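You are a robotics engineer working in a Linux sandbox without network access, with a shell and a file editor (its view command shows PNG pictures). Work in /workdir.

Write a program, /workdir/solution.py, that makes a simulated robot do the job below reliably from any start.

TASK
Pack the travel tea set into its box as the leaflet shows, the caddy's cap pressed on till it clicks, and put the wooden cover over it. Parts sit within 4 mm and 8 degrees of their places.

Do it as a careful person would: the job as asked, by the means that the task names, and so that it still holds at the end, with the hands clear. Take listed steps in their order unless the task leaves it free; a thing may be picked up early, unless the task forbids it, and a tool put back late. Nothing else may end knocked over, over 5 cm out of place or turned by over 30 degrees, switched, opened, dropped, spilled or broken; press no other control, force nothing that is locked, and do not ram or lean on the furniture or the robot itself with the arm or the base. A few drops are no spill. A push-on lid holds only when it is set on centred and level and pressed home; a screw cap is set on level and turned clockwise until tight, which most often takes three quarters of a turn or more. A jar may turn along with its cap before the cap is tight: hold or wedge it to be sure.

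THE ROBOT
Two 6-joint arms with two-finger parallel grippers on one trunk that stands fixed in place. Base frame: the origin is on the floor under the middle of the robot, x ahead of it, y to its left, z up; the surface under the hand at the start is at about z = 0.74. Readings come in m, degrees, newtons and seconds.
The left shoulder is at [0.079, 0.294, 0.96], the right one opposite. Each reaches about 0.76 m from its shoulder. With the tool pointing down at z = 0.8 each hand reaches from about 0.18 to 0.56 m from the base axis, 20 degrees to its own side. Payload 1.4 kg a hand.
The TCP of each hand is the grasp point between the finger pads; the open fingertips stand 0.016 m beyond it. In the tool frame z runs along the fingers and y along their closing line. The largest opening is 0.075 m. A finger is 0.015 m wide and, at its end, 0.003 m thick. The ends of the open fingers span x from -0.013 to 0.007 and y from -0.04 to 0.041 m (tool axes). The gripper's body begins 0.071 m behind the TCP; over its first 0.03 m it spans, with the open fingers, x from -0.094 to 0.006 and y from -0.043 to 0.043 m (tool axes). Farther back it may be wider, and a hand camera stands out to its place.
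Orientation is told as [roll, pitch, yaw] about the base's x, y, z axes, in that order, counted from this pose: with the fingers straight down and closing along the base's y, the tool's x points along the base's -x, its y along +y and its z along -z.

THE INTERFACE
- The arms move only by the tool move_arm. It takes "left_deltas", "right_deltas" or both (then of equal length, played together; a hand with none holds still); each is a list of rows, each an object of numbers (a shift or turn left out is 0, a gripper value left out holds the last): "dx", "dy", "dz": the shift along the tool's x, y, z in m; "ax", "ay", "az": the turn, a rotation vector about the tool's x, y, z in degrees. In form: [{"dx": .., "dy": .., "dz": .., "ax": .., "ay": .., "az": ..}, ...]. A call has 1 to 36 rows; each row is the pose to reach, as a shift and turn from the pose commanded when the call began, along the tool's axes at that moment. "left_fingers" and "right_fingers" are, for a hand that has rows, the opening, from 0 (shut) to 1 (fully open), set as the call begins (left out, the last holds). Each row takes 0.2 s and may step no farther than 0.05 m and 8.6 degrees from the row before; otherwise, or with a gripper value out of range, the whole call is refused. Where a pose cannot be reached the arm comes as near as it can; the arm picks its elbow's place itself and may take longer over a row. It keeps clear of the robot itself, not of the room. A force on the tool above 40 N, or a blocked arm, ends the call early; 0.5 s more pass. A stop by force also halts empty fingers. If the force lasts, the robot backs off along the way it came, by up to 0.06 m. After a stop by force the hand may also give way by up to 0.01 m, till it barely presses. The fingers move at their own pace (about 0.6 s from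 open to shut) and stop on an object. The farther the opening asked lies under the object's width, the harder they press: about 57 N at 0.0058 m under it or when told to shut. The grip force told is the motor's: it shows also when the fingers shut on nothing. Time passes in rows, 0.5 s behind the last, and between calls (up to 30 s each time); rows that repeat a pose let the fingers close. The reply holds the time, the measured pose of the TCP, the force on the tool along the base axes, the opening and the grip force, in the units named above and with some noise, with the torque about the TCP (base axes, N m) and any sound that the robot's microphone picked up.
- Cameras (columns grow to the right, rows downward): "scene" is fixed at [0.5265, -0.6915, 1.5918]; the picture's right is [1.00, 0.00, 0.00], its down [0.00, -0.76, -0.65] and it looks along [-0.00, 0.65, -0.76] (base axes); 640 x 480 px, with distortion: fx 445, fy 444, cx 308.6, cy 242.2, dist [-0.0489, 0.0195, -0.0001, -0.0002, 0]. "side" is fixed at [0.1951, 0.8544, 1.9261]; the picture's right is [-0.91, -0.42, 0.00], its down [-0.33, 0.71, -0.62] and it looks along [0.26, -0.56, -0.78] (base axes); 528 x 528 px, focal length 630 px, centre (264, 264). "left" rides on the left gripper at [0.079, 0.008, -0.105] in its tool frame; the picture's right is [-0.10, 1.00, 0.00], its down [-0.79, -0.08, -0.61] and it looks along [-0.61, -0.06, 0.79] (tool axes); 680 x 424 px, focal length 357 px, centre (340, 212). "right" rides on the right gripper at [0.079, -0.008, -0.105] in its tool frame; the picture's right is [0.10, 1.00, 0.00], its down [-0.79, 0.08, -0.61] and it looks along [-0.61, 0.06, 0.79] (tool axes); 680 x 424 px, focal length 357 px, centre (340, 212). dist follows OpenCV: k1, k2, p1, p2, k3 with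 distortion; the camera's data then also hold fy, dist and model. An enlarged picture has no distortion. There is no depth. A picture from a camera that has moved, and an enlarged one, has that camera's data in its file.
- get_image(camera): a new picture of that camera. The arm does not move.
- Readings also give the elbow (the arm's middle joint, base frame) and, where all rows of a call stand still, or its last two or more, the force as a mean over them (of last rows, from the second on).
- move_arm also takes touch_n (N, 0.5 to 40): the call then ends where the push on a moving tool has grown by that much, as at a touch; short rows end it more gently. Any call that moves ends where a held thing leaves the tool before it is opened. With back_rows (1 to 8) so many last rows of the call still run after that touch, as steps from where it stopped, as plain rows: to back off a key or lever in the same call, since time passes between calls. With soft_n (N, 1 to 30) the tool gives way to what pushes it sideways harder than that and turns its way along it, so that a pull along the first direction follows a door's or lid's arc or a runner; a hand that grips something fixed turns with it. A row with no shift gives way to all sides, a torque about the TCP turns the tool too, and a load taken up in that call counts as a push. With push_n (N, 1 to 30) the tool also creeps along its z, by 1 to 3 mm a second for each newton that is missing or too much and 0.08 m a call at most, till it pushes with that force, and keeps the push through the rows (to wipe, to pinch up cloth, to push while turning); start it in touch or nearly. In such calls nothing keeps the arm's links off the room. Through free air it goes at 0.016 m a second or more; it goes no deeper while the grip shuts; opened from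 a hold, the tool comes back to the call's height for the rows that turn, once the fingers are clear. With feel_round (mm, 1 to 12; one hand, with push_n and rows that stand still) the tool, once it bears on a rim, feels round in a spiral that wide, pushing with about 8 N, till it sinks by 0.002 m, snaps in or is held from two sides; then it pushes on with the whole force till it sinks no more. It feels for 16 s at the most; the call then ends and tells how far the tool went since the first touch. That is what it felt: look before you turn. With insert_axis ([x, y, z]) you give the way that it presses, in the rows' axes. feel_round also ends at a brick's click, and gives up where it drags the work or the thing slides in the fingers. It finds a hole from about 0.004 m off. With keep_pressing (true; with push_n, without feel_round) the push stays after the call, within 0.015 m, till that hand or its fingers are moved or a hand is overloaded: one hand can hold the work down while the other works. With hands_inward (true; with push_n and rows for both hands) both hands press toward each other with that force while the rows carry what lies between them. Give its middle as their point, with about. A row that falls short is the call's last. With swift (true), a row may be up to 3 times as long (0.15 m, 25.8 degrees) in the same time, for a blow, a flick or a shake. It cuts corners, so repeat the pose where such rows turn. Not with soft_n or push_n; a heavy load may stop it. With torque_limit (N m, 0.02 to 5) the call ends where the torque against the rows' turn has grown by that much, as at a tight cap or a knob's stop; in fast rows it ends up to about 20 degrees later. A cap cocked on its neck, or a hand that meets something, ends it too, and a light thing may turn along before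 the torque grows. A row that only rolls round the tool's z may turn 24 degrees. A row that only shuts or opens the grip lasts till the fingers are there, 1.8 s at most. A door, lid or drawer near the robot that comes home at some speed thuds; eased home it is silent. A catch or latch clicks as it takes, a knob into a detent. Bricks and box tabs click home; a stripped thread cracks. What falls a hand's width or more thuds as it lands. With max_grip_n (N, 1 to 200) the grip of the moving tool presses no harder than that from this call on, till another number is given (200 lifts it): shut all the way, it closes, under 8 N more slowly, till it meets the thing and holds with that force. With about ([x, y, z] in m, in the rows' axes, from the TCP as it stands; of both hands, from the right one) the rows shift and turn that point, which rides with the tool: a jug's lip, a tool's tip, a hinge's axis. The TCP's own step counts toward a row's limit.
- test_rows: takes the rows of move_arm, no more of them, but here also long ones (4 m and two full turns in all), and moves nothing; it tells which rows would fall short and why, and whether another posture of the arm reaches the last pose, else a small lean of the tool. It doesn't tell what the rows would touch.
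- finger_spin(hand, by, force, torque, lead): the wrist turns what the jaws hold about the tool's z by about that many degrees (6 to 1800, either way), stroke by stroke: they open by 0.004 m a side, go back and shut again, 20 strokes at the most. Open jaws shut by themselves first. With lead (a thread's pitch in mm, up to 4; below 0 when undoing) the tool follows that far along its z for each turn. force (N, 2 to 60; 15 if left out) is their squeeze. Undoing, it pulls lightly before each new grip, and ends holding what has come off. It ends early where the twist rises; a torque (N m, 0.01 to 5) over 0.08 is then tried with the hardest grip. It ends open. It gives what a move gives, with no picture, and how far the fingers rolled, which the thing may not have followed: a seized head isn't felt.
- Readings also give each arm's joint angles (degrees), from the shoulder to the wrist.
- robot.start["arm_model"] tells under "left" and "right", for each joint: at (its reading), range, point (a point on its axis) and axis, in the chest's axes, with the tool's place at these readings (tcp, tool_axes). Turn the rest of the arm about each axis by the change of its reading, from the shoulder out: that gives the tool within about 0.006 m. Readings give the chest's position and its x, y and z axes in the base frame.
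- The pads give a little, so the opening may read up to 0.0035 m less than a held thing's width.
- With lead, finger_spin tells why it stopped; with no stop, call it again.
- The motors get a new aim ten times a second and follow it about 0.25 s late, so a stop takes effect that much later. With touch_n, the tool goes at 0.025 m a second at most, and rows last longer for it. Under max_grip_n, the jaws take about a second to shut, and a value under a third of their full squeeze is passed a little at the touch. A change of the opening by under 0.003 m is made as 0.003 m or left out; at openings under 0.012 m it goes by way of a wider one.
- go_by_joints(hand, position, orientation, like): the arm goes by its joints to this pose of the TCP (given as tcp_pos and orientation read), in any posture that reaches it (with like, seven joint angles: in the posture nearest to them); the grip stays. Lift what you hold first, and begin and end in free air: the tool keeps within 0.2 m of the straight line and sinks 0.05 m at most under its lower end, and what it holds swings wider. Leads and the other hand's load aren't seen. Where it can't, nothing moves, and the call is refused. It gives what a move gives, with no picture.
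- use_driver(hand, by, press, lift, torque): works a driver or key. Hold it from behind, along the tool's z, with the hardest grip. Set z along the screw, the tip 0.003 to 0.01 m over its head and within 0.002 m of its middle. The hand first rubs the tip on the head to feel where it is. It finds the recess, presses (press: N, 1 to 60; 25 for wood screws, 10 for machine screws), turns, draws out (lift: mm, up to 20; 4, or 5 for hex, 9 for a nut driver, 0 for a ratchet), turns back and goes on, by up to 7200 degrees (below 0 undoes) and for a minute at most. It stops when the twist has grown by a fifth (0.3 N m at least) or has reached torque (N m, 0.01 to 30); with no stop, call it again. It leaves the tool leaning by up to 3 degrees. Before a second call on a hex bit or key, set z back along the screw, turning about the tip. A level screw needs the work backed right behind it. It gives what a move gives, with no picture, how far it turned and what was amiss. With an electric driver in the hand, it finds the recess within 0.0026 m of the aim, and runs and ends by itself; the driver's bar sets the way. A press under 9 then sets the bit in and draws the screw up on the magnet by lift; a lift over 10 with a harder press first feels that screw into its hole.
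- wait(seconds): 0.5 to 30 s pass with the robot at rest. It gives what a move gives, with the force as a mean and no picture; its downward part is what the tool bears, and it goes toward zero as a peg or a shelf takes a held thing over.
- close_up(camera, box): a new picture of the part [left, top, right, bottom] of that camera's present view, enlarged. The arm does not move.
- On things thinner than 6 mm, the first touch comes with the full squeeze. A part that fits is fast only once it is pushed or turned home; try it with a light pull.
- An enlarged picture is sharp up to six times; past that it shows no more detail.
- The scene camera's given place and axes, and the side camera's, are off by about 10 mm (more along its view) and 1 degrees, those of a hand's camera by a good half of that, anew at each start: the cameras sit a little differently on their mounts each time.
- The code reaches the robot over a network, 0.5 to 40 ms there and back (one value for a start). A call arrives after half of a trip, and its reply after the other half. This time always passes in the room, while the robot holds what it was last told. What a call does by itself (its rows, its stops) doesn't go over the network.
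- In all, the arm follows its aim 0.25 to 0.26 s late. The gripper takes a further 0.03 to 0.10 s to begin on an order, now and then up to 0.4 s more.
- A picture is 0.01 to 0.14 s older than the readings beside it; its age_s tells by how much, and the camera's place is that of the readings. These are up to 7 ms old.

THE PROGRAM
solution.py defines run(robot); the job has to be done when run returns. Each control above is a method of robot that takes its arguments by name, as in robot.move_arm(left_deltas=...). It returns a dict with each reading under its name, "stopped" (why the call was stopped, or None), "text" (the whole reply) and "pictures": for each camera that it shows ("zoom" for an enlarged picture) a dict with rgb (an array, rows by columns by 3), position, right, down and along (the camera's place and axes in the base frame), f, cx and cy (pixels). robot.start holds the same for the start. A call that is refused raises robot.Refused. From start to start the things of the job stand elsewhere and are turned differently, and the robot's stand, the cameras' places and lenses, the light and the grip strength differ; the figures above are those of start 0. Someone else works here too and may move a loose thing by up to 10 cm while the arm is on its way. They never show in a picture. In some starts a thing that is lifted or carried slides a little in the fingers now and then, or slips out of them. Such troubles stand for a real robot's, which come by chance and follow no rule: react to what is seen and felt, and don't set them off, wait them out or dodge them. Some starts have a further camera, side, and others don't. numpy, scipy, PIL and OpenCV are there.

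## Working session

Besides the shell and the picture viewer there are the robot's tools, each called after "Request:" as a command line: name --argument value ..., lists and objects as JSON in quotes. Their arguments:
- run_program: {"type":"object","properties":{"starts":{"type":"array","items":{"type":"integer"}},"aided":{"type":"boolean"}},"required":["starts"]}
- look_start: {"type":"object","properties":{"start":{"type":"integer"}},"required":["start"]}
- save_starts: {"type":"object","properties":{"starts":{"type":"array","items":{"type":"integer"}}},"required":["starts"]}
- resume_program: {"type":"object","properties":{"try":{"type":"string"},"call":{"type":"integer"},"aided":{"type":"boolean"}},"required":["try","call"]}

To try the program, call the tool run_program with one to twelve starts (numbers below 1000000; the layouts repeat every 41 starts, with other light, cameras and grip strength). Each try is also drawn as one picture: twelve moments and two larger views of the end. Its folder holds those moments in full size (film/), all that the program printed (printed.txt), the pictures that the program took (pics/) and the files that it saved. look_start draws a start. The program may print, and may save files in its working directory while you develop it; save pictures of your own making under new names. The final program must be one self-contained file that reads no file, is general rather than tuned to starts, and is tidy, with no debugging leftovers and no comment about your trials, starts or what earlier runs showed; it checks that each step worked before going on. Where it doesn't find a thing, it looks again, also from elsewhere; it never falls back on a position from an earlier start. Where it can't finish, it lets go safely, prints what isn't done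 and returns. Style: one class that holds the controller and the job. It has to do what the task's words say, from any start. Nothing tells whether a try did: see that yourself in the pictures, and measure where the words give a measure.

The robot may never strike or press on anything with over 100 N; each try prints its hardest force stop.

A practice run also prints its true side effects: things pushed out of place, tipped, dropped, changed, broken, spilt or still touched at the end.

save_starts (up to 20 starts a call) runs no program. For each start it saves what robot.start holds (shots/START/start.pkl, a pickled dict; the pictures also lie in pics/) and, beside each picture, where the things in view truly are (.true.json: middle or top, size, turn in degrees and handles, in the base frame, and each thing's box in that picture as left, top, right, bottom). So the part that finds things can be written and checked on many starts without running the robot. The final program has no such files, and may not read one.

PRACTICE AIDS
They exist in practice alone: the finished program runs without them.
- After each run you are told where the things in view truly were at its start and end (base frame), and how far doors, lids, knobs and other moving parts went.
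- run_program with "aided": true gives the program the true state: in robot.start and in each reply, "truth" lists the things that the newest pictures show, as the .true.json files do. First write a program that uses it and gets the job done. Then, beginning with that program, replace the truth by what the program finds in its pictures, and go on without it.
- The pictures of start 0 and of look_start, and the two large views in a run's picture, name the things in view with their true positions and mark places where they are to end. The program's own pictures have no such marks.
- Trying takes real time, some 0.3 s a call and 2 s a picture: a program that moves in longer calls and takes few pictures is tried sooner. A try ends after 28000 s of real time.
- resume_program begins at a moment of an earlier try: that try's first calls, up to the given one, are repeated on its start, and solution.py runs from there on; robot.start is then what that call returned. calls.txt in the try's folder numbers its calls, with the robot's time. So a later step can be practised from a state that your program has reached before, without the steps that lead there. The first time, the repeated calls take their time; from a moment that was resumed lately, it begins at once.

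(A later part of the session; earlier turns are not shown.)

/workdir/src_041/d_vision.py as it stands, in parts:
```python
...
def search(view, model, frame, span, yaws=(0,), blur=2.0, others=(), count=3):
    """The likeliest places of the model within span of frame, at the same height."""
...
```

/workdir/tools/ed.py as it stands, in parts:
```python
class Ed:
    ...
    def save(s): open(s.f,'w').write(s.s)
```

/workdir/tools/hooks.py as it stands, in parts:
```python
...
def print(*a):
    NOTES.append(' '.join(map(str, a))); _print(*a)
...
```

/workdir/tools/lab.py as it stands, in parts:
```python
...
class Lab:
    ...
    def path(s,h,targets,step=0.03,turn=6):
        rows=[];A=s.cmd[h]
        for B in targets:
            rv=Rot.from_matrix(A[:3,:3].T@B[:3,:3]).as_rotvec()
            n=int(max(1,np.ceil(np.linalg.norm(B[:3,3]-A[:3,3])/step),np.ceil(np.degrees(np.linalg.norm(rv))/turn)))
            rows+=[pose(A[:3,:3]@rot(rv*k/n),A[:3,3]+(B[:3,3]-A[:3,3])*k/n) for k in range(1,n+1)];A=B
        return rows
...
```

Request:
run_program --starts '[1002,2017,3031,4049,5066,6083,7100,8117,9134,10151]'

```text
start 1002: the program ran to its end; ended at 707 s after 366 calls; force stops 0; side effects: none; picture: runs/043_start1002/film.png
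truly, at the start (base frame, m): tea set box middle [0.511, -0.118, 0.756], turned -93.0 degrees; green brewing bowl middle [0.556, -0.505, 0.769], turned 0.0 degrees; green bowl lid middle [0.556, 0.193, 0.758], turned -1.0 degrees; brown sharing jug middle [0.553, 0.285, 0.775], turned -91.0 degrees; green china cup middle [0.55, 0.101, 0.76], turned -1.0 degrees; green china cup middle [0.463, 0.284, 0.76], turned -1.0 degrees; green china cup middle [0.46, 0.194, 0.76], turned -1.0 degrees; green china cup middle [0.46, 0.104, 0.76], turned -1.0 degrees; red tea caddy middle [0.55, -0.323, 0.774], turned 0.0 degrees; bamboo cup tongs middle [0.465, -0.415, 0.752], turned -86.0 degrees; wooden box cover middle [0.75, -0.142, 0.801], turned -85.0 degrees; gold caddy cap middle [0.552, -0.41, 0.752], turned 0.0 degrees; green t-shirt middle [0.573, 0.518, 0.746], its own corners (two of the hem, then the upper outer ends) [[0.731, 0.567, 0.749], [0.73, 0.474, 0.75], [0.628, 0.42, 0.75], [0.628, 0.617, 0.737]], the middle of its top edge [0.756, 0.521, 0.742], 27% lying open; cream tea tray middle [0.52, -0.415, 0.747], turned -90.0 degrees; cream tea tray middle [0.52, 0.193, 0.747], turned -91.0 degrees
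truly, at the end (base frame, m): tea set box middle [0.511, -0.118, 0.756], turned -93.0 degrees; green brewing bowl middle [0.556, -0.042, 0.777], turned 51.0 degrees; green bowl lid middle [0.555, -0.041, 0.81], turned -31.0 degrees; brown sharing jug middle [0.548, -0.124, 0.783], turned -92.0 degrees; green china cup middle [0.473, -0.033, 0.768], turned -12.0 degrees; green china cup middle [0.474, -0.032, 0.798], turned -41.0 degrees; green china cup middle [0.474, -0.032, 0.788], turned -29.0 degrees; green china cup middle [0.474, -0.032, 0.778], turned -16.0 degrees; red tea caddy middle [0.545, -0.204, 0.782], turned 13.0 degrees; bamboo cup tongs middle [0.462, -0.152, 0.774], turned -93.0 degrees; wooden box cover middle [0.512, -0.117, 0.813], turned -93.0 degrees; gold caddy cap middle [0.545, -0.204, 0.811], turned 28.0 degrees; cream tea tray middle [0.52, -0.415, 0.747], turned -90.0 degrees; green t-shirt middle [0.573, 0.518, 0.746], its own corners (two of the hem, then the upper outer ends) [[0.731, 0.567, 0.749], [0.73, 0.474, 0.75], [0.628, 0.42, 0.75], [0.628, 0.617, 0.737]], the middle of its top edge [0.756, 0.521, 0.742], 27% lying open; striped towel middle [0.534, -0.681, 0.755], its own corners [[0.664, -0.646, 0.741], [0.413, -0.579, 0.741], [0.416, -0.786, 0.741], [0.668, -0.773, 0.744]], 34% lying open; cream tea tray middle [0.52, 0.193, 0.747], turned -91.0 degrees
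Trying again, as the right arm can't reach there.
Trying again, as the box isn't where it was.
Trying again, as the box isn't where it was.
Trying again, as the box isn't where it was.
Trying again, as the box isn't where it was.
Stopped, as the box isn't where it was. Not packed: cover.

start 2017: the program ran to its end; ended at 643 s after 342 calls; force stops 0; side effects: none; picture: runs/043_start2017/film.png
truly, at the start (base frame, m): tea set box middle [0.46, -0.11, 0.756], turned -90.0 degrees; green brewing bowl middle [0.503, -0.499, 0.769], turned -2.0 degrees; green bowl lid middle [0.506, 0.189, 0.758], turned -1.0 degrees; brown sharing jug middle [0.505, 0.282, 0.775], turned -91.0 degrees; green china cup middle [0.5, 0.098, 0.76], turned -1.0 degrees; green china cup middle [0.415, 0.282, 0.76], turned -1.0 degrees; green china cup middle [0.41, 0.192, 0.76], turned -1.0 degrees; green china cup middle [0.41, 0.102, 0.76], turned -1.0 degrees; red tea caddy middle [0.503, -0.317, 0.774], turned -2.0 degrees; bamboo cup tongs middle [0.415, -0.406, 0.752], turned -88.0 degrees; wooden box cover middle [0.701, -0.122, 0.801], turned -89.0 degrees; gold caddy cap middle [0.502, -0.404, 0.752], turned -2.0 degrees; cream tea tray middle [0.47, -0.408, 0.747], turned -92.0 degrees; green t-shirt middle [0.523, 0.518, 0.746], its own corners (two of the hem, then the upper outer ends) [[0.681, 0.567, 0.749], [0.68, 0.474, 0.747], [0.578, 0.42, 0.75], [0.578, 0.617, 0.737]], the middle of its top edge [0.706, 0.521, 0.742], 27% lying open; cream tea tray middle [0.47, 0.19, 0.747], turned -91.0 degrees
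truly, at the end (base frame, m): tea set box middle [0.46, -0.11, 0.756], turned -90.0 degrees; green brewing bowl middle [0.499, -0.032, 0.777], turned 61.0 degrees; green bowl lid middle [0.5, -0.033, 0.81], turned -32.0 degrees; brown sharing jug middle [0.499, -0.11, 0.783], turned -91.0 degrees; green china cup middle [0.415, -0.027, 0.768], turned -18.0 degrees; green china cup middle [0.416, -0.027, 0.798], turned -46.0 degrees; green china cup middle [0.416, -0.027, 0.788], turned -29.0 degrees; green china cup middle [0.416, -0.027, 0.778], turned -18.0 degrees; red tea caddy middle [0.5, -0.194, 0.782], turned 17.0 degrees; bamboo cup tongs middle [0.415, -0.145, 0.774], turned -90.0 degrees; wooden box cover middle [0.461, -0.109, 0.813], turned -90.0 degrees; gold caddy cap middle [0.5, -0.194, 0.811], turned 27.0 degrees; cream tea tray middle [0.47, -0.408, 0.747], turned -92.0 degrees; green t-shirt middle [0.523, 0.518, 0.746], its own corners (two of the hem, then the upper outer ends) [[0.681, 0.567, 0.749], [0.68, 0.474, 0.747], [0.578, 0.42, 0.75], [0.578, 0.617, 0.737]], the middle of its top edge [0.706, 0.521, 0.742], 27% lying open; striped towel middle [0.484, -0.681, 0.755], its own corners [[0.614, -0.646, 0.741], [0.363, -0.579, 0.741], [0.366, -0.786, 0.741], [0.618, -0.773, 0.744]], 34% lying open; cream tea tray middle [0.47, 0.19, 0.747], turned -91.0 degrees
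Trying again, as the caddy isn't where it was.
Trying again, as the tongs doesn't go into its place.

start 3031: the program ran to its end; ended at 528 s after 283 calls; force stops 0; side effects: none; picture: runs/043_start3031/film.png
truly, at the start (base frame, m): tea set box middle [0.463, -0.066, 0.756], turned -94.0 degrees; green brewing bowl middle [0.511, -0.452, 0.769], turned 0.0 degrees; green bowl lid middle [0.502, 0.238, 0.758], turned 1.0 degrees; brown sharing jug middle [0.496, 0.33, 0.775], turned -89.0 degrees; green china cup middle [0.5, 0.146, 0.76], turned 1.0 degrees; green china cup middle [0.406, 0.326, 0.76], turned 1.0 degrees; green china cup middle [0.406, 0.236, 0.76], turned 1.0 degrees; green china cup middle [0.41, 0.146, 0.76], turned 1.0 degrees; red tea caddy middle [0.505, -0.27, 0.774], turned 0.0 degrees; bamboo cup tongs middle [0.42, -0.362, 0.752], turned -86.0 degrees; wooden box cover middle [0.707, -0.055, 0.801], turned -90.0 degrees; gold caddy cap middle [0.507, -0.357, 0.752], turned 0.0 degrees; cream tea tray middle [0.475, -0.362, 0.747], turned -90.0 degrees; green t-shirt middle [0.523, 0.568, 0.746], its own corners (two of the hem, then the upper outer ends) [[0.681, 0.617, 0.749], [0.68, 0.524, 0.75], [0.578, 0.47, 0.75], [0.578, 0.667, 0.737]], the middle of its top edge [0.706, 0.571, 0.742], 27% lying open; cream tea tray middle [0.466, 0.237, 0.747], turned -89.0 degrees
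truly, at the end (base frame, m): tea set box middle [0.463, -0.066, 0.756], turned -94.0 degrees; green brewing bowl middle [0.508, 0.01, 0.777], turned 59.0 degrees; green bowl lid middle [0.509, 0.01, 0.81], turned -22.0 degrees; brown sharing jug middle [0.501, -0.069, 0.783], turned -89.0 degrees; green china cup middle [0.428, 0.017, 0.768], turned -14.0 degrees; green china cup middle [0.428, 0.017, 0.798], turned -39.0 degrees; green china cup middle [0.428, 0.017, 0.788], turned -27.0 degrees; green china cup middle [0.428, 0.017, 0.778], turned -24.0 degrees; red tea caddy middle [0.498, -0.152, 0.782], turned 16.0 degrees; bamboo cup tongs middle [0.415, -0.098, 0.774], turned -94.0 degrees; wooden box cover middle [0.464, -0.065, 0.813], turned -94.0 degrees; gold caddy cap middle [0.498, -0.152, 0.811], turned 26.0 degrees; cream tea tray middle [0.475, -0.362, 0.747], turned -90.0 degrees; green t-shirt middle [0.523, 0.568, 0.746], its own corners (two of the hem, then the upper outer ends) [[0.681, 0.617, 0.749], [0.68, 0.524, 0.75], [0.578, 0.47, 0.75], [0.578, 0.667, 0.737]], the middle of its top edge [0.706, 0.571, 0.742], 27% lying open; striped towel middle [0.484, -0.631, 0.755], its own corners [[0.614, -0.596, 0.741], [0.363, -0.529, 0.741], [0.366, -0.736, 0.741], [0.618, -0.723, 0.744]], 34% lying open; cream tea tray middle [0.466, 0.237, 0.747], turned -89.0 degrees

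start 4049: the program ran to its end; ended at 537 s after 289 calls; force stops 0; side effects: none; picture: runs/043_start4049/film.png
truly, at the start (base frame, m): tea set box middle [0.468, 0.055, 0.756], turned -91.0 degrees; green brewing bowl middle [0.504, -0.353, 0.769], turned 0.0 degrees; green bowl lid middle [0.502, 0.368, 0.758], turned 9.0 degrees; brown sharing jug middle [0.483, 0.458, 0.775], turned -81.0 degrees; green china cup middle [0.513, 0.277, 0.76], turned 9.0 degrees; green china cup middle [0.395, 0.441, 0.76], turned 9.0 degrees; green china cup middle [0.408, 0.352, 0.76], turned 9.0 degrees; green china cup middle [0.424, 0.264, 0.76], turned 9.0 degrees; red tea caddy middle [0.5, -0.171, 0.774], turned 0.0 degrees; bamboo cup tongs middle [0.414, -0.263, 0.752], turned -86.0 degrees; wooden box cover middle [0.683, 0.042, 0.801], turned -89.0 degrees; gold caddy cap middle [0.501, -0.258, 0.752], turned 0.0 degrees; striped towel middle [0.484, -0.531, 0.755], its own corners [[0.614, -0.496, 0.741], [0.363, -0.429, 0.741], [0.366, -0.636, 0.741], [0.618, -0.623, 0.744]], 34% lying open; cream tea tray middle [0.469, -0.263, 0.747], turned -90.0 degrees; cream tea tray middle [0.467, 0.362, 0.747], turned -81.0 degrees
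truly, at the end (base frame, m): tea set box middle [0.468, 0.055, 0.756], turned -91.0 degrees; green brewing bowl middle [0.507, 0.131, 0.777], turned 48.0 degrees; green bowl lid middle [0.508, 0.131, 0.81], turned -23.0 degrees; brown sharing jug middle [0.505, 0.052, 0.783], turned -91.0 degrees; green china cup middle [0.426, 0.137, 0.778], turned -26.0 degrees; green china cup middle [0.426, 0.137, 0.798], turned -39.0 degrees; green china cup middle [0.426, 0.137, 0.788], turned -19.0 degrees; green china cup middle [0.425, 0.138, 0.768], turned -10.0 degrees; red tea caddy middle [0.507, -0.029, 0.782], turned 3.0 degrees; bamboo cup tongs middle [0.421, 0.018, 0.774], turned -91.0 degrees; wooden box cover middle [0.467, 0.055, 0.813], turned -91.0 degrees; gold caddy cap middle [0.507, -0.029, 0.811], turned 27.0 degrees; cream tea tray middle [0.467, 0.362, 0.747], turned -81.0 degrees; striped towel middle [0.484, -0.531, 0.755], its own corners [[0.614, -0.496, 0.741], [0.363, -0.429, 0.741], [0.366, -0.636, 0.741], [0.618, -0.623, 0.744]], 34% lying open; cream tea tray middle [0.469, -0.263, 0.747], turned -90.0 degrees; green t-shirt middle [0.523, 0.668, 0.746], its own corners (two of the hem, then the upper outer ends) [[0.681, 0.717, 0.749], [0.68, 0.624, 0.749], [0.578, 0.57, 0.75], [0.578, 0.767, 0.737]], the middle of its top edge [0.706, 0.671, 0.742], 27% lying open
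Trying again, as the caddy isn't where it was.

start 5066: the program ran to its end; ended at 526 s after 280 calls; force stops 0; side effects: none; picture: runs/043_start5066/film.png
truly, at the start (base frame, m): tea set box middle [0.51, -0.01, 0.756], turned -90.0 degrees; green brewing bowl middle [0.556, -0.405, 0.769], turned 0.0 degrees; green bowl lid middle [0.554, 0.309, 0.758], turned -1.0 degrees; brown sharing jug middle [0.551, 0.401, 0.775], turned -91.0 degrees; green china cup middle [0.549, 0.217, 0.76], turned -1.0 degrees; green china cup middle [0.461, 0.4, 0.76], turned -1.0 degrees; green china cup middle [0.458, 0.31, 0.76], turned -1.0 degrees; green china cup middle [0.459, 0.22, 0.76], turned -1.0 degrees; red tea caddy middle [0.55, -0.223, 0.774], turned 0.0 degrees; bamboo cup tongs middle [0.465, -0.315, 0.752], turned -86.0 degrees; wooden box cover middle [0.749, -0.015, 0.801], turned -86.0 degrees; gold caddy cap middle [0.552, -0.31, 0.752], turned 0.0 degrees; cream tea tray middle [0.52, -0.315, 0.747], turned -90.0 degrees; cream tea tray middle [0.518, 0.309, 0.747], turned -91.0 degrees
truly, at the end (base frame, m): tea set box middle [0.511, -0.01, 0.756], turned -90.0 degrees; green brewing bowl middle [0.55, 0.067, 0.777], turned 51.0 degrees; green bowl lid middle [0.551, 0.067, 0.81], turned -27.0 degrees; brown sharing jug middle [0.55, -0.01, 0.783], turned -90.0 degrees; green china cup middle [0.468, 0.072, 0.768], turned -19.0 degrees; green china cup middle [0.469, 0.072, 0.798], turned -42.0 degrees; green china cup middle [0.468, 0.072, 0.788], turned -31.0 degrees; green china cup middle [0.469, 0.072, 0.778], turned -19.0 degrees; red tea caddy middle [0.552, -0.093, 0.782], turned 16.0 degrees;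 wooden box cover middle [0.512, -0.012, 0.813], turned -90.0 degrees; cream tea tray middle [0.52, -0.315, 0.747], turned -90.0 degrees; cream tea tray middle [0.518, 0.309, 0.747], turned -91.0 degrees; striped towel middle [0.534, -0.581, 0.755], its own corners [[0.664, -0.546, 0.741], [0.413, -0.479, 0.741], [0.416, -0.686, 0.741], [0.668, -0.673, 0.744]], 34% lying open; green t-shirt middle [0.573, 0.618, 0.746], its own corners (two of the hem, then the upper outer ends) [[0.731, 0.667, 0.749], [0.73, 0.574, 0.75], [0.628, 0.52, 0.75], [0.628, 0.717, 0.737]], the middle of its top edge [0.756, 0.621, 0.742], 27% lying open

start 6083: the program ran to its end; ended at 621 s after 328 calls; force stops 0; side effects: none; picture: runs/043_start6083/film.png
truly, at the start (base frame, m): tea set box middle [0.465, -0.168, 0.756], turned -89.0 degrees; green brewing bowl middle [0.506, -0.555, 0.769], turned 0.0 degrees; green bowl lid middle [0.507, 0.133, 0.758], turned 1.0 degrees; brown sharing jug middle [0.502, 0.225, 0.775], turned -89.0 degrees; green china cup middle [0.504, 0.041, 0.76], turned 1.0 degrees; green china cup middle [0.413, 0.222, 0.76], turned 1.0 degrees; green china cup middle [0.411, 0.132, 0.76], turned 1.0 degrees; green china cup middle [0.414, 0.042, 0.76], turned 1.0 degrees; red tea caddy middle [0.5, -0.373, 0.774], turned 0.0 degrees; bamboo cup tongs middle [0.415, -0.465, 0.752], turned -86.0 degrees; wooden box cover middle [0.696, -0.16, 0.801], turned -93.0 degrees; gold caddy cap middle [0.502, -0.46, 0.752], turned 0.0 degrees; cream tea tray middle [0.47, -0.465, 0.747], turned -90.0 degrees; green t-shirt middle [0.523, 0.468, 0.746], its own corners (two of the hem, then the upper outer ends) [[0.681, 0.517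, 0.749], [0.68, 0.424, 0.749], [0.578, 0.37, 0.75], [0.578, 0.567, 0.737]], the middle of its top edge [0.706, 0.471, 0.742], 27% lying open; cream tea tray middle [0.471, 0.132, 0.747], turned -89.0 degrees
truly, at the end (base frame, m): tea set box middle [0.465, -0.168, 0.756], turned -89.0 degrees; green brewing bowl middle [0.506, -0.089, 0.777], turned 49.0 degrees; green bowl lid middle [0.505, -0.09, 0.81], turned -39.0 degrees; brown sharing jug middle [0.505, -0.171, 0.783], turned -87.0 degrees; green china cup middle [0.42, -0.087, 0.768], turned -17.0 degrees; green china cup middle [0.42, -0.087, 0.798], turned -40.0 degrees; green china cup middle [0.42, -0.087, 0.788], turned -27.0 degrees; green china cup middle [0.419, -0.087, 0.778], turned -3.0 degrees; red tea caddy middle [0.508, -0.25, 0.782], turned 23.0 degrees; bamboo cup tongs middle [0.42, -0.207, 0.774], turned -89.0 degrees; wooden box cover middle [0.465, -0.169, 0.813], turned -89.0 degrees; gold caddy cap middle [0.508, -0.25, 0.811], turned 26.0 degrees; cream tea tray middle [0.47, -0.465, 0.747], turned -90.0 degrees; green t-shirt middle [0.523, 0.468, 0.746], its own corners (two of the hem, then the upper outer ends) [[0.681, 0.517, 0.749], [0.68, 0.424, 0.749], [0.578, 0.37, 0.75], [0.578, 0.567, 0.737]], the middle of its top edge [0.706, 0.471, 0.742], 27% lying open; striped towel middle [0.484, -0.731, 0.755], its own corners [[0.614, -0.696, 0.741], [0.363, -0.629, 0.741], [0.366, -0.836, 0.741], [0.618, -0.823, 0.744]], 34% lying open; cream tea tray middle [0.471, 0.132, 0.747], turned -89.0 degrees

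start 7100: the program ran to its end; ended at 538 s after 287 calls; force stops 0; side effects: none; picture: runs/043_start7100/film.png
truly, at the start (base frame, m): tea set box middle [0.508, -0.112, 0.756], turned -89.0 degrees; green brewing bowl middle [0.553, -0.508, 0.769], turned -1.0 degrees; green bowl lid middle [0.555, 0.198, 0.758], turned 4.0 degrees; brown sharing jug middle [0.545, 0.289, 0.775], turned -86.0 degrees; green china cup middle [0.556, 0.106, 0.76], turned 4.0 degrees; green china cup middle [0.455, 0.282, 0.76], turned 4.0 degrees; green china cup middle [0.459, 0.192, 0.76], turned 4.0 degrees; green china cup middle [0.466, 0.102, 0.76], turned 4.0 degrees; red tea caddy middle [0.55, -0.326, 0.774], turned -1.0 degrees; bamboo cup tongs middle [0.463, -0.416, 0.752], turned -87.0 degrees; wooden box cover middle [0.74, -0.111, 0.801], turned -97.0 degrees; gold caddy cap middle [0.55, -0.413, 0.752], turned -1.0 degrees; green t-shirt middle [0.573, 0.518, 0.746], its own corners (two of the hem, then the upper outer ends) [[0.731, 0.567, 0.749], [0.73, 0.474, 0.747], [0.628, 0.42, 0.75], [0.628, 0.617, 0.737]], the middle of its top edge [0.756, 0.521, 0.742], 27% lying open; cream tea tray middle [0.519, 0.196, 0.747], turned -86.0 degrees; cream tea tray middle [0.518, -0.418, 0.747], turned -91.0 degrees
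truly, at the end (base frame, m): tea set box middle [0.508, -0.112, 0.756], turned -89.0 degrees; green brewing bowl middle [0.549, -0.033, 0.777], turned 50.0 degrees; green bowl lid middle [0.548, -0.033, 0.81], turned -22.0 degrees; brown sharing jug middle [0.546, -0.112, 0.783], turned -88.0 degrees; green china cup middle [0.465, -0.031, 0.778], turned -15.0 degrees; green china cup middle [0.465, -0.032, 0.798], turned -39.0 degrees; green china cup middle [0.465, -0.031, 0.788], turned -22.0 degrees; green china cup middle [0.465, -0.031, 0.768], turned -7.0 degrees; red tea caddy middle [0.549, -0.193, 0.782], turned 17.0 degrees; bamboo cup tongs middle [0.462, -0.148, 0.774], turned -90.0 degrees; wooden box cover middle [0.507, -0.112, 0.813], turned -90.0 degrees; gold caddy cap middle [0.549, -0.193, 0.811], turned 23.0 degrees; cream tea tray middle [0.519, -0.418, 0.747], turned -91.0 degrees; green t-shirt middle [0.573, 0.518, 0.746], its own corners (two of the hem, then the upper outer ends) [[0.731, 0.567, 0.749], [0.73, 0.474, 0.747], [0.628, 0.42, 0.75], [0.628, 0.617, 0.737]], the middle of its top edge [0.756, 0.521, 0.742], 27% lying open; striped towel middle [0.534, -0.681, 0.755], its own corners [[0.664, -0.646, 0.741], [0.413, -0.579, 0.741], [0.416, -0.786, 0.741], [0.668, -0.773, 0.744]], 34% lying open; cream tea tray middle [0.519, 0.195, 0.747], turned -86.0 degrees

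start 8117: the program ran to its end; ended at 545 s after 290 calls; force stops 0; side effects: none; picture: runs/043_start8117/film.png
truly, at the start (base frame, m): tea set box middle [0.46, 0.04, 0.756], turned -90.0 degrees; green brewing bowl middle [0.52, -0.349, 0.769], turned 4.0 degrees; green bowl lid middle [0.503, 0.35, 0.758], turned 2.0 degrees; brown sharing jug middle [0.496, 0.441, 0.775], turned -88.0 degrees; green china cup middle [0.503, 0.258, 0.76], turned 2.0 degrees; green china cup middle [0.406, 0.436, 0.76], turned 2.0 degrees; green china cup middle [0.407, 0.346, 0.76], turned 2.0 degrees; green china cup middle [0.413, 0.256, 0.76], turned 2.0 degrees; red tea caddy middle [0.5, -0.168, 0.774], turned 4.0 degrees; bamboo cup tongs middle [0.422, -0.266, 0.752], turned -82.0 degrees; wooden box cover middle [0.659, 0.048, 0.801], turned -91.0 degrees; gold caddy cap middle [0.508, -0.254, 0.752], turned 4.0 degrees; cream tea tray middle [0.467, 0.348, 0.747], turned -88.0 degrees; cream tea tray middle [0.477, -0.262, 0.747], turned -86.0 degrees
truly, at the end (base frame, m): tea set box middle [0.46, 0.04, 0.756], turned -90.0 degrees; green brewing bowl middle [0.498, 0.117, 0.777], turned 58.0 degrees; green bowl lid middle [0.499, 0.118, 0.81], turned -22.0 degrees; brown sharing jug middle [0.501, 0.037, 0.783], turned -90.0 degrees; green china cup middle [0.416, 0.122, 0.778], turned -17.0 degrees; green china cup middle [0.416, 0.122, 0.798], turned -52.0 degrees; green china cup middle [0.416, 0.122, 0.788], turned -40.0 degrees; green china cup middle [0.416, 0.122, 0.768], turned -17.0 degrees; red tea caddy middle [0.499, -0.043, 0.782], turned 1.0 degrees; bamboo cup tongs middle [0.413, 0.005, 0.774], turned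 -90.0 degrees; wooden box cover middle [0.459, 0.04, 0.813], turned -90.0 degrees; gold caddy cap middle [0.499, -0.043, 0.811], turned 31.0 degrees; striped towel middle [0.484, -0.531, 0.755], its own corners [[0.614, -0.496, 0.741], [0.363, -0.429, 0.741], [0.366, -0.636, 0.741], [0.618, -0.623, 0.744]], 34% lying open; cream tea tray middle [0.467, 0.348, 0.747], turned -88.0 degrees; cream tea tray middle [0.477, -0.262, 0.747], turned -86.0 degrees; green t-shirt middle [0.523, 0.668, 0.746], its own corners (two of the hem, then the upper outer ends) [[0.681, 0.717, 0.749], [0.68, 0.624, 0.747], [0.578, 0.57, 0.75], [0.578, 0.767, 0.737]], the middle of its top edge [0.706, 0.671, 0.742], 27% lying open

start 9134: the program ran to its end; ended at 550 s after 291 calls; force stops 0; side effects: none; picture: runs/043_start9134/film.png
truly, at the start (base frame, m): tea set box middle [0.51, 0.04, 0.756], turned -90.0 degrees; green brewing bowl middle [0.556, -0.355, 0.769], turned 0.0 degrees; green bowl lid middle [0.554, 0.344, 0.758], turned 2.0 degrees; brown sharing jug middle [0.546, 0.436, 0.775], turned -88.0 degrees; green china cup middle [0.553, 0.252, 0.76], turned 2.0 degrees; green china cup middle [0.457, 0.431, 0.76], turned 2.0 degrees; green china cup middle [0.458, 0.341, 0.76], turned 2.0 degrees; green china cup middle [0.463, 0.251, 0.76], turned 2.0 degrees; red tea caddy middle [0.55, -0.173, 0.774], turned 0.0 degrees; bamboo cup tongs middle [0.465, -0.265, 0.752], turned -86.0 degrees; wooden box cover middle [0.735, 0.036, 0.801], turned -88.0 degrees; gold caddy cap middle [0.552, -0.26, 0.752], turned 0.0 degrees; cream tea tray middle [0.52, -0.265, 0.747], turned -90.0 degrees; cream tea tray middle [0.518, 0.343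, 0.747], turned -88.0 degrees; green t-shirt middle [0.573, 0.668, 0.746], its own corners (two of the hem, then the upper outer ends) [[0.731, 0.717, 0.749], [0.73, 0.624, 0.747], [0.628, 0.57, 0.75], [0.628, 0.767, 0.737]], the middle of its top edge [0.756, 0.671, 0.742], 27% lying open
truly, at the end (base frame, m): tea set box middle [0.51, 0.04, 0.756], turned -90.0 degrees; green brewing bowl middle [0.547, 0.119, 0.777], turned 13.0 degrees; green bowl lid middle [0.548, 0.12, 0.81], turned -25.0 degrees; brown sharing jug middle [0.549, 0.039, 0.783], turned -90.0 degrees; green china cup middle [0.466, 0.123, 0.778], turned -11.0 degrees; green china cup middle [0.466, 0.123, 0.798], turned -33.0 degrees; green china cup middle [0.466, 0.123, 0.788], turned -20.0 degrees; green china cup middle [0.466, 0.122, 0.768], turned -9.0 degrees; red tea caddy middle [0.551, -0.042, 0.782], turned 5.0 degrees; bamboo cup tongs middle [0.464, 0.004, 0.774], turned -90.0 degrees; wooden box cover middle [0.511, 0.039, 0.813], turned -90.0 degrees; gold caddy cap middle [0.551, -0.042, 0.811], turned 14.0 degrees; cream tea tray middle [0.518, 0.343, 0.747], turned -88.0 degrees; striped towel middle [0.534, -0.531, 0.755], its own corners [[0.664, -0.496, 0.741], [0.413, -0.429, 0.741], [0.416, -0.636, 0.741], [0.668, -0.623, 0.744]], 34% lying open; cream tea tray middle [0.52, -0.265, 0.747], turned -90.0 degrees; green t-shirt middle [0.573, 0.668, 0.746], its own corners (two of the hem, then the upper outer ends) [[0.731, 0.717, 0.749], [0.73, 0.624, 0.747], [0.628, 0.57, 0.75], [0.628, 0.767, 0.737]], the middle of its top edge [0.756, 0.671, 0.742], 27% lying open

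start 10151: the program ran to its end; ended at 584 s after 306 calls; force stops 0; side effects: none; picture: runs/043_start10151/film.png
truly, at the start (base frame, m): tea set box middle [0.46, -0.11, 0.756], turned -90.0 degrees; green brewing bowl middle [0.506, -0.505, 0.769], turned 0.0 degrees; green bowl lid middle [0.507, 0.206, 0.758], turned 4.0 degrees; brown sharing jug middle [0.497, 0.297, 0.775], turned -86.0 degrees; green china cup middle [0.509, 0.114, 0.76], turned 4.0 degrees; green china cup middle [0.407, 0.289, 0.76], turned 4.0 degrees; green china cup middle [0.411, 0.199, 0.76], turned 4.0 degrees; green china cup middle [0.419, 0.11, 0.76], turned 4.0 degrees; red tea caddy middle [0.5, -0.323, 0.774], turned 0.0 degrees; bamboo cup tongs middle [0.415, -0.415, 0.752], turned -86.0 degrees; wooden box cover middle [0.674, -0.106, 0.801], turned -86.0 degrees; gold caddy cap middle [0.502, -0.41, 0.752], turned 0.0 degrees; cream tea tray middle [0.471, 0.203, 0.747], turned -86.0 degrees; cream tea tray middle [0.47, -0.415, 0.747], turned -90.0 degrees
truly, at the end (base frame, m): tea set box middle [0.46, -0.11, 0.756], turned -90.0 degrees; green brewing bowl middle [0.498, -0.034, 0.777], turned 56.0 degrees; green bowl lid middle [0.499, -0.034, 0.81], turned -27.0 degrees; brown sharing jug middle [0.498, -0.11, 0.783], turned -89.0 degrees; green china cup middle [0.415, -0.027, 0.778], turned -12.0 degrees; green china cup middle [0.415, -0.027, 0.798], turned -36.0 degrees; green china cup middle [0.415, -0.027, 0.788], turned -26.0 degrees; green china cup middle [0.415, -0.027, 0.768], turned 7.0 degrees; red tea caddy middle [0.5, -0.194, 0.782], turned 14.0 degrees; bamboo cup tongs middle [0.412, -0.147, 0.774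], turned -90.0 degrees; wooden box cover middle [0.461, -0.11, 0.813], turned -90.0 degrees; gold caddy cap middle [0.5, -0.194, 0.811], turned 30.0 degrees; cream tea tray middle [0.47, -0.415, 0.747], turned -90.0 degrees; green t-shirt middle [0.523, 0.518, 0.746], its own corners (two of the hem, then the upper outer ends) [[0.681, 0.567, 0.749], [0.68, 0.474, 0.749], [0.578, 0.42, 0.75], [0.578, 0.617, 0.737]], the middle of its top edge [0.706, 0.521, 0.742], 27% lying open; striped towel middle [0.484, -0.681, 0.755], its own corners [[0.614, -0.646, 0.741], [0.363, -0.579, 0.741], [0.366, -0.786, 0.741], [0.618, -0.773, 0.744]], 34% lying open; cream tea tray middle [0.471, 0.203, 0.747], turned -86.0 degrees
Trying again, as the left arm stopped: stopped in row 6 (left hand): the held thing left the tool; the commanded pose is now the measured one.
```

```bash
cd /workdir; cat > tools/sheet.py <<'E'
import sys,glob,os
from PIL import Image, ImageDraw
d=f'/workdir/runs/{sys.argv[1]}/pics/'; out=sys.argv[2]; cols=int(sys.argv[3]); w=1530//cols; h=w*424//680
fs=[glob.glob(d+f'{int(n):03d}_*.png')[0] for n in sys.argv[4:]]
W=Image.new('RGB',(cols*w,h*((len(fs)+cols-1)//cols)))
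for k,f in enumerate(fs):
    i=Image.open(f).convert('RGB').resize((w,h)); ImageDraw.Draw(i).text((4,4),os.path.basename(f),fill=(255,255,0)); W.paste(i,((k%cols)*w,(k//cols)*h))
W.save(out)
E
ls runs/043_start1002/pics | grep png | tail -38 | tr '\n' ' '; echo; tail -75 runs/043_start1002/calls.txt | awk '{printf "%s:%s:%s ", $1,$2,substr($4,1,2)}'; echo;  ls runs/043_start10151/pics | grep png | tail -24 | tr '\n' ' '; grep -v -E "move_arm$|get_image$|close_up$" runs/043_start10151/calls.txt
```

```text
327_right.png 330_right.png 333_right.png 337_left.png 338_left.png 340_left.png 342_left.png 344_left.png 346_zoom.png 348_right.png 351_right.png 356_right.png 358_zoom.png 360_zoom.png 362_zoom.png 367_zoom.png 370_right.png 372_right.png 374_right.png 376_right.png 377_right.png 380_right.png 382_right.png 384_right.png 386_right.png 388_right.png 389_right.png 391_right.png 392_right.png 394_right.png 396_right.png 398_right.png 401_right.png 403_right.png 405_right.png 406_right.png 408_right.png 410_right.png 
292:540.8:ge 293:548.6:mo 294:554.2:mo 295:554.2:ge 296:554.2:ge 297:558.3:mo 298:558.3:ge 299:562.6:mo 300:562.6:ge 301:566.6:mo 302:566.6:ge 303:571.7:mo 304:571.7:cl 305:577.4:mo 306:577.4:ge 307:580.1:mo 308:580.2:ge 309:582.9:mo 310:583.9:mo 311:585.6:mo 312:587.5:mo 313:587.5:ge 314:593.1:mo 315:593.1:cl 316:598.2:mo 317:598.2:cl 318:606.2:mo 319:606.2:cl 320:610.8:mo 321:611.7:mo 322:613.9:mo 323:613.9:cl 324:619.0:mo 325:626.4:mo 326:626.4:ge 327:630.8:mo 328:630.8:ge 329:635.6:mo 330:635.6:ge 331:639.9:mo 332:639.9:ge 333:641.9:ge 334:645.5:mo 335:645.5:ge 336:648.5:mo 337:648.5:ge 338:652.5:mo 339:652.5:ge 340:657.6:mo 341:657.6:ge 342:663.6:mo 343:663.6:ge 344:666.1:ge 345:669.1:mo 346:669.1:ge 347:669.2:ge 348:671.6:mo 349:671.7:ge 350:675.4:mo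 351:675.4:ge 352:678.5:mo 353:678.5:ge 354:682.5:mo 355:682.5:ge 356:687.8:mo 357:687.8:ge 358:692.0:mo 359:692.0:ge 360:694.0:ge 361:697.1:mo 362:697.1:ge 363:700.8:mo 364:700.8:ge 365:702.2:mo 366:707.0:mo 
284_right.png 287_right.png 290_right.png 296_right.png 298_right.png 300_right.png 305_right.png 307_right.png 309_right.png 312_right.png 315_right.png 318_right.png 321_left.png 322_left.png 324_left.png 326_left.png 328_zoom.png 331_right.png 333_right.png 338_right.png 340_zoom.png 342_zoom.png 345_zoom.png 349_zoom.png 99 186.6 s go_by_joints
```

```bash
cd /workdir; python tools/sheet.py 043_start1002 /tmp/a.png 4 358 360 362 367 370 372 374 376 377 380 382 389
```

```text
(no output)
```

View /tmp/a.png

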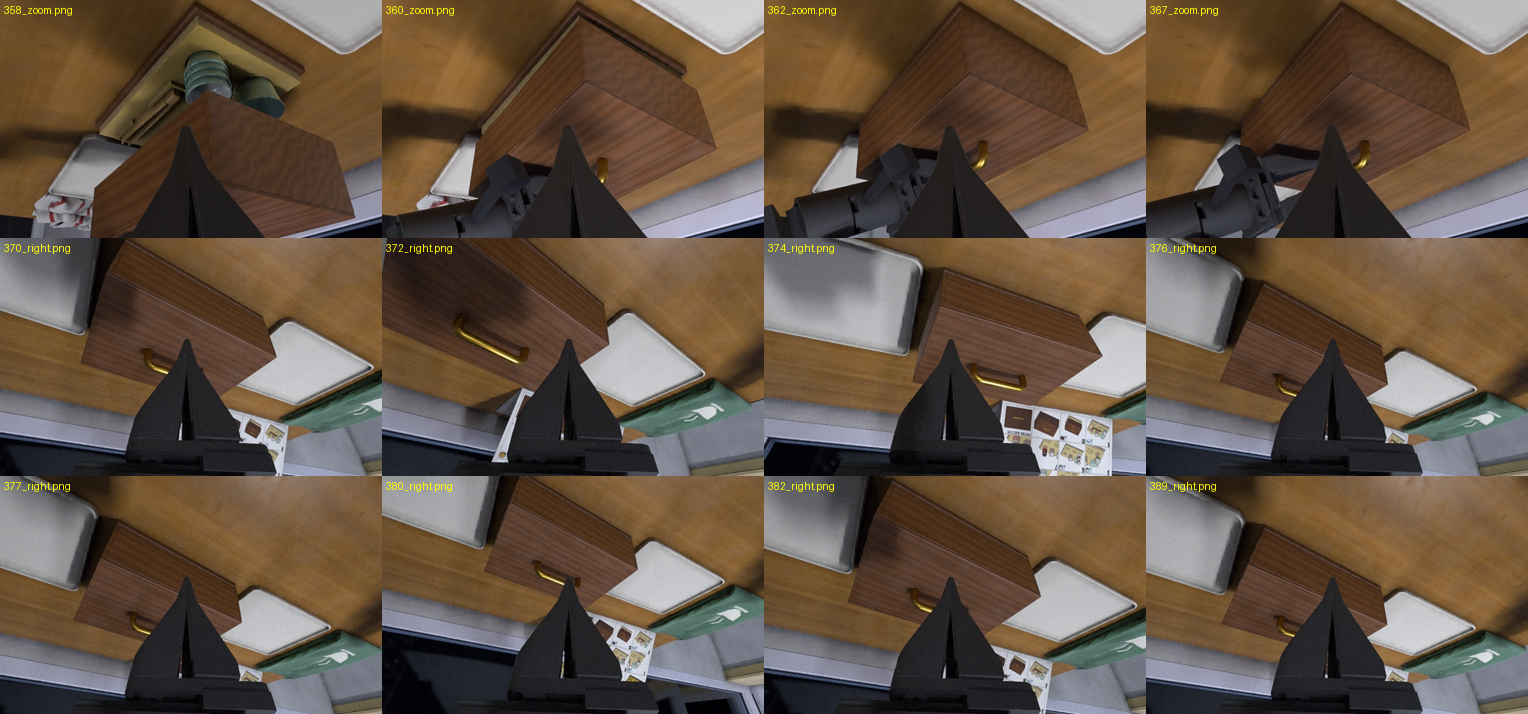

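```bash
cd /workdir; python - <<'E'
import glob,re,os
for d in sorted(glob.glob('runs/03[01]_*')+glob.glob('runs/029_*')+glob.glob('runs/042_*')):
    if not os.path.exists(d+'/notes.txt'): continue
    s=open(d+'/notes.txt').read()
    m=re.search(r'picked tongs (\w)\w+ tilt (\d+).*?placed calls (\d+)(.*?\n.*?\n)',s,re.S)
    if not m: continue
    ms=[list(map(float,x.split())) for x in re.findall(r'miss \[(.*?)\]',m.group(0))]
    st=re.search(r'seated tongs \w+ \[(.*?)\]',m.group(4))
    print(d[5:].replace('_start','/'),m.group(1),m.group(2),'z',' '.join(f'{x[2]:.1f}' for x in ms[1:]),'| last',ms[-1][0],ms[-1][1],ms[-1][3:5])
E
ls runs/043_start2017/pics | grep png | tail -48 | cut -c1-5 | tr '\n' ' '; tail -100 runs/043_start2017/calls.txt | head -60 | awk '{printf "%.1f%s ", $2-p,substr($4,1,1); p=$2}'
```

```text
029/11 r 14 z 9.5 9.4 10.5 0.8 | last 1.5 0.5 [0.5, 0.1]
029/19 r 14 z 10.9 9.3 0.3 | last 2.1 0.5 [-0.5, -0.6]
029/27 r 14 z 10.4 -0.1 | last 2.2 2.4 [1.0, -1.3]
029/31 r 14 z 10.7 -0.0 | last 1.3 2.2 [-0.6, -0.9]
029/32 r 14 z 9.8 0.4 | last -0.6 0.1 [-0.9, -0.9]
029/36 r 14 z 10.5 0.4 | last -1.2 0.2 [-0.4, -1.3]
029/37 r 14 z 10.6 11.8 10.9 10.3 5.7 9.3 5.6 9.3 5.6 9.6 5.4 9.3 6.5 8.8 9.3 | last -0.7 -0.1 [-0.2, 0.2]
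029/39 r 14 z 11.0 10.9 0.5 | last 1.0 -1.3 [-0.1, -0.6]
030/16 r 14 z 10.9 -1.3 | last 1.8 2.4 [0.4, -1.3]
030/17 r 14 z 12.1 9.3 -0.5 | last -1.4 -0.9 [-0.0, -1.0]
030/18 r 14 z 10.1 6.0 8.9 -0.2 | last 1.0 0.1 [-0.1, -1.5]
030/20 r 14 z 10.3 -0.0 | last 1.0 0.3 [-0.2, -1.0]
030/21 r 14 z 9.2 0.1 | last 0.1 0.7 [-0.3, -0.9]
030/22 r 14 z 11.2 9.0 9.3 0.2 | last -0.7 0.6 [-0.3, -1.2]
030/23 r 14 z 11.1 -0.8 | last 0.7 0.1 [0.3, -0.0]
030/24 r 14 z 10.2 -0.6 | last 0.5 1.6 [0.2, -1.5]
030/25 r 14 z 8.1 9.5 6.2 10.7 10.6 0.2 | last -1.4 -0.7 [-0.5, -0.7]
030/26 r 14 z 7.6 -0.2 | last -0.4 -1.3 [-0.3, -1.0]
030/28 r 14 z 11.1 9.9 0.1 | last -1.0 0.8 [0.6, -1.2]
030/29 r 14 z 10.0 10.7 -0.3 | last 0.0 0.2 [0.3, -0.8]
031/28 r 14 z 12.2 10.1 -0.2 | last -0.9 0.0 [-0.2, -0.3]
031/42 r 14 z 9.4 -0.4 | last 1.8 0.4 [0.5, -0.5]
031/43 r 14 z 10.9 9.6 -0.2 | last 0.8 1.1 [-0.2, -1.1]
031/45 r 14 z 11.0 -1.3 | last 1.2 2.1 [0.5, -1.3]
031/48 r 14 z 11.5 9.6 6.2 9.2 9.5 10.7 -0.2 | last -0.5 0.9 [-0.1, -0.4]
031/50 r 14 z 11.5 10.5 11.8 -0.2 | last 0.7 0.8 [0.0, -0.2]
031/56 r 14 z 12.0 10.9 1.4 | last 0.7 2.8 [0.9, 0.1]
031/71 r 14 z 10.3 -0.3 | last 0.0 1.0 [0.1, -1.2]
031/74 r 14 z 10.8 8.9 -0.1 | last 0.5 -0.6 [-0.1, -0.9]
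031/75 r 14 z 10.0 9.8 9.6 10.5 -0.1 | last -1.4 0.2 [-0.2, 0.1]
031/76 r 14 z 11.3 0.2 | last -0.4 -0.2 [0.2, -0.9]
031/79 r 14 z 10.8 10.9 -0.1 | last 1.8 1.4 [0.6, -1.6]
042/119 r 14 z 10.8 9.5 1.3 | last 2.0 0.3 [0.9, -1.2]
257_r 261_r 263_r 265_r 268_r 270_r 273_r 279_r 281_r 284_r 288_r 290_r 292_r 294_r 296_r 299_r 301_r 303_r 305_r 307_r 309_r 311_r 313_r 316_r 319_r 321_r 324_r 333_r 335_r 337_r 341_r 344_r 346_r 349_r 352_r 354_r 358_l 359_l 361_l 363_l 365_z 367_r 369_r 374_r 377_z 379_z 381_z 385_z 431.6g 2.8m 0.1g 2.4m 0.9m 2.0m 0.0g 5.2m 0.0g 4.7m 0.1g 3.7m 0.1g 2.5m 0.0g 3.9m 0.0g 2.7m 0.0g 4.2m 0.1g 2.5m 0.0g 3.9m 0.0g 2.6m 0.0g 3.9m 0.0g 3.0m 0.0g 4.5m 0.0g 3.0m 1.5m 0.1g 4.4m 0.0g 2.8m 1.6m 0.0g 4.4m 2.2m 5.6m 1.9m 1.0m 2.1m 6.2m 0.0g 6.9m 0.0g 2.9m 0.0g 2.7m 0.9m 1.9m 0.1g 5.7m 0.1g 4.8m 
```

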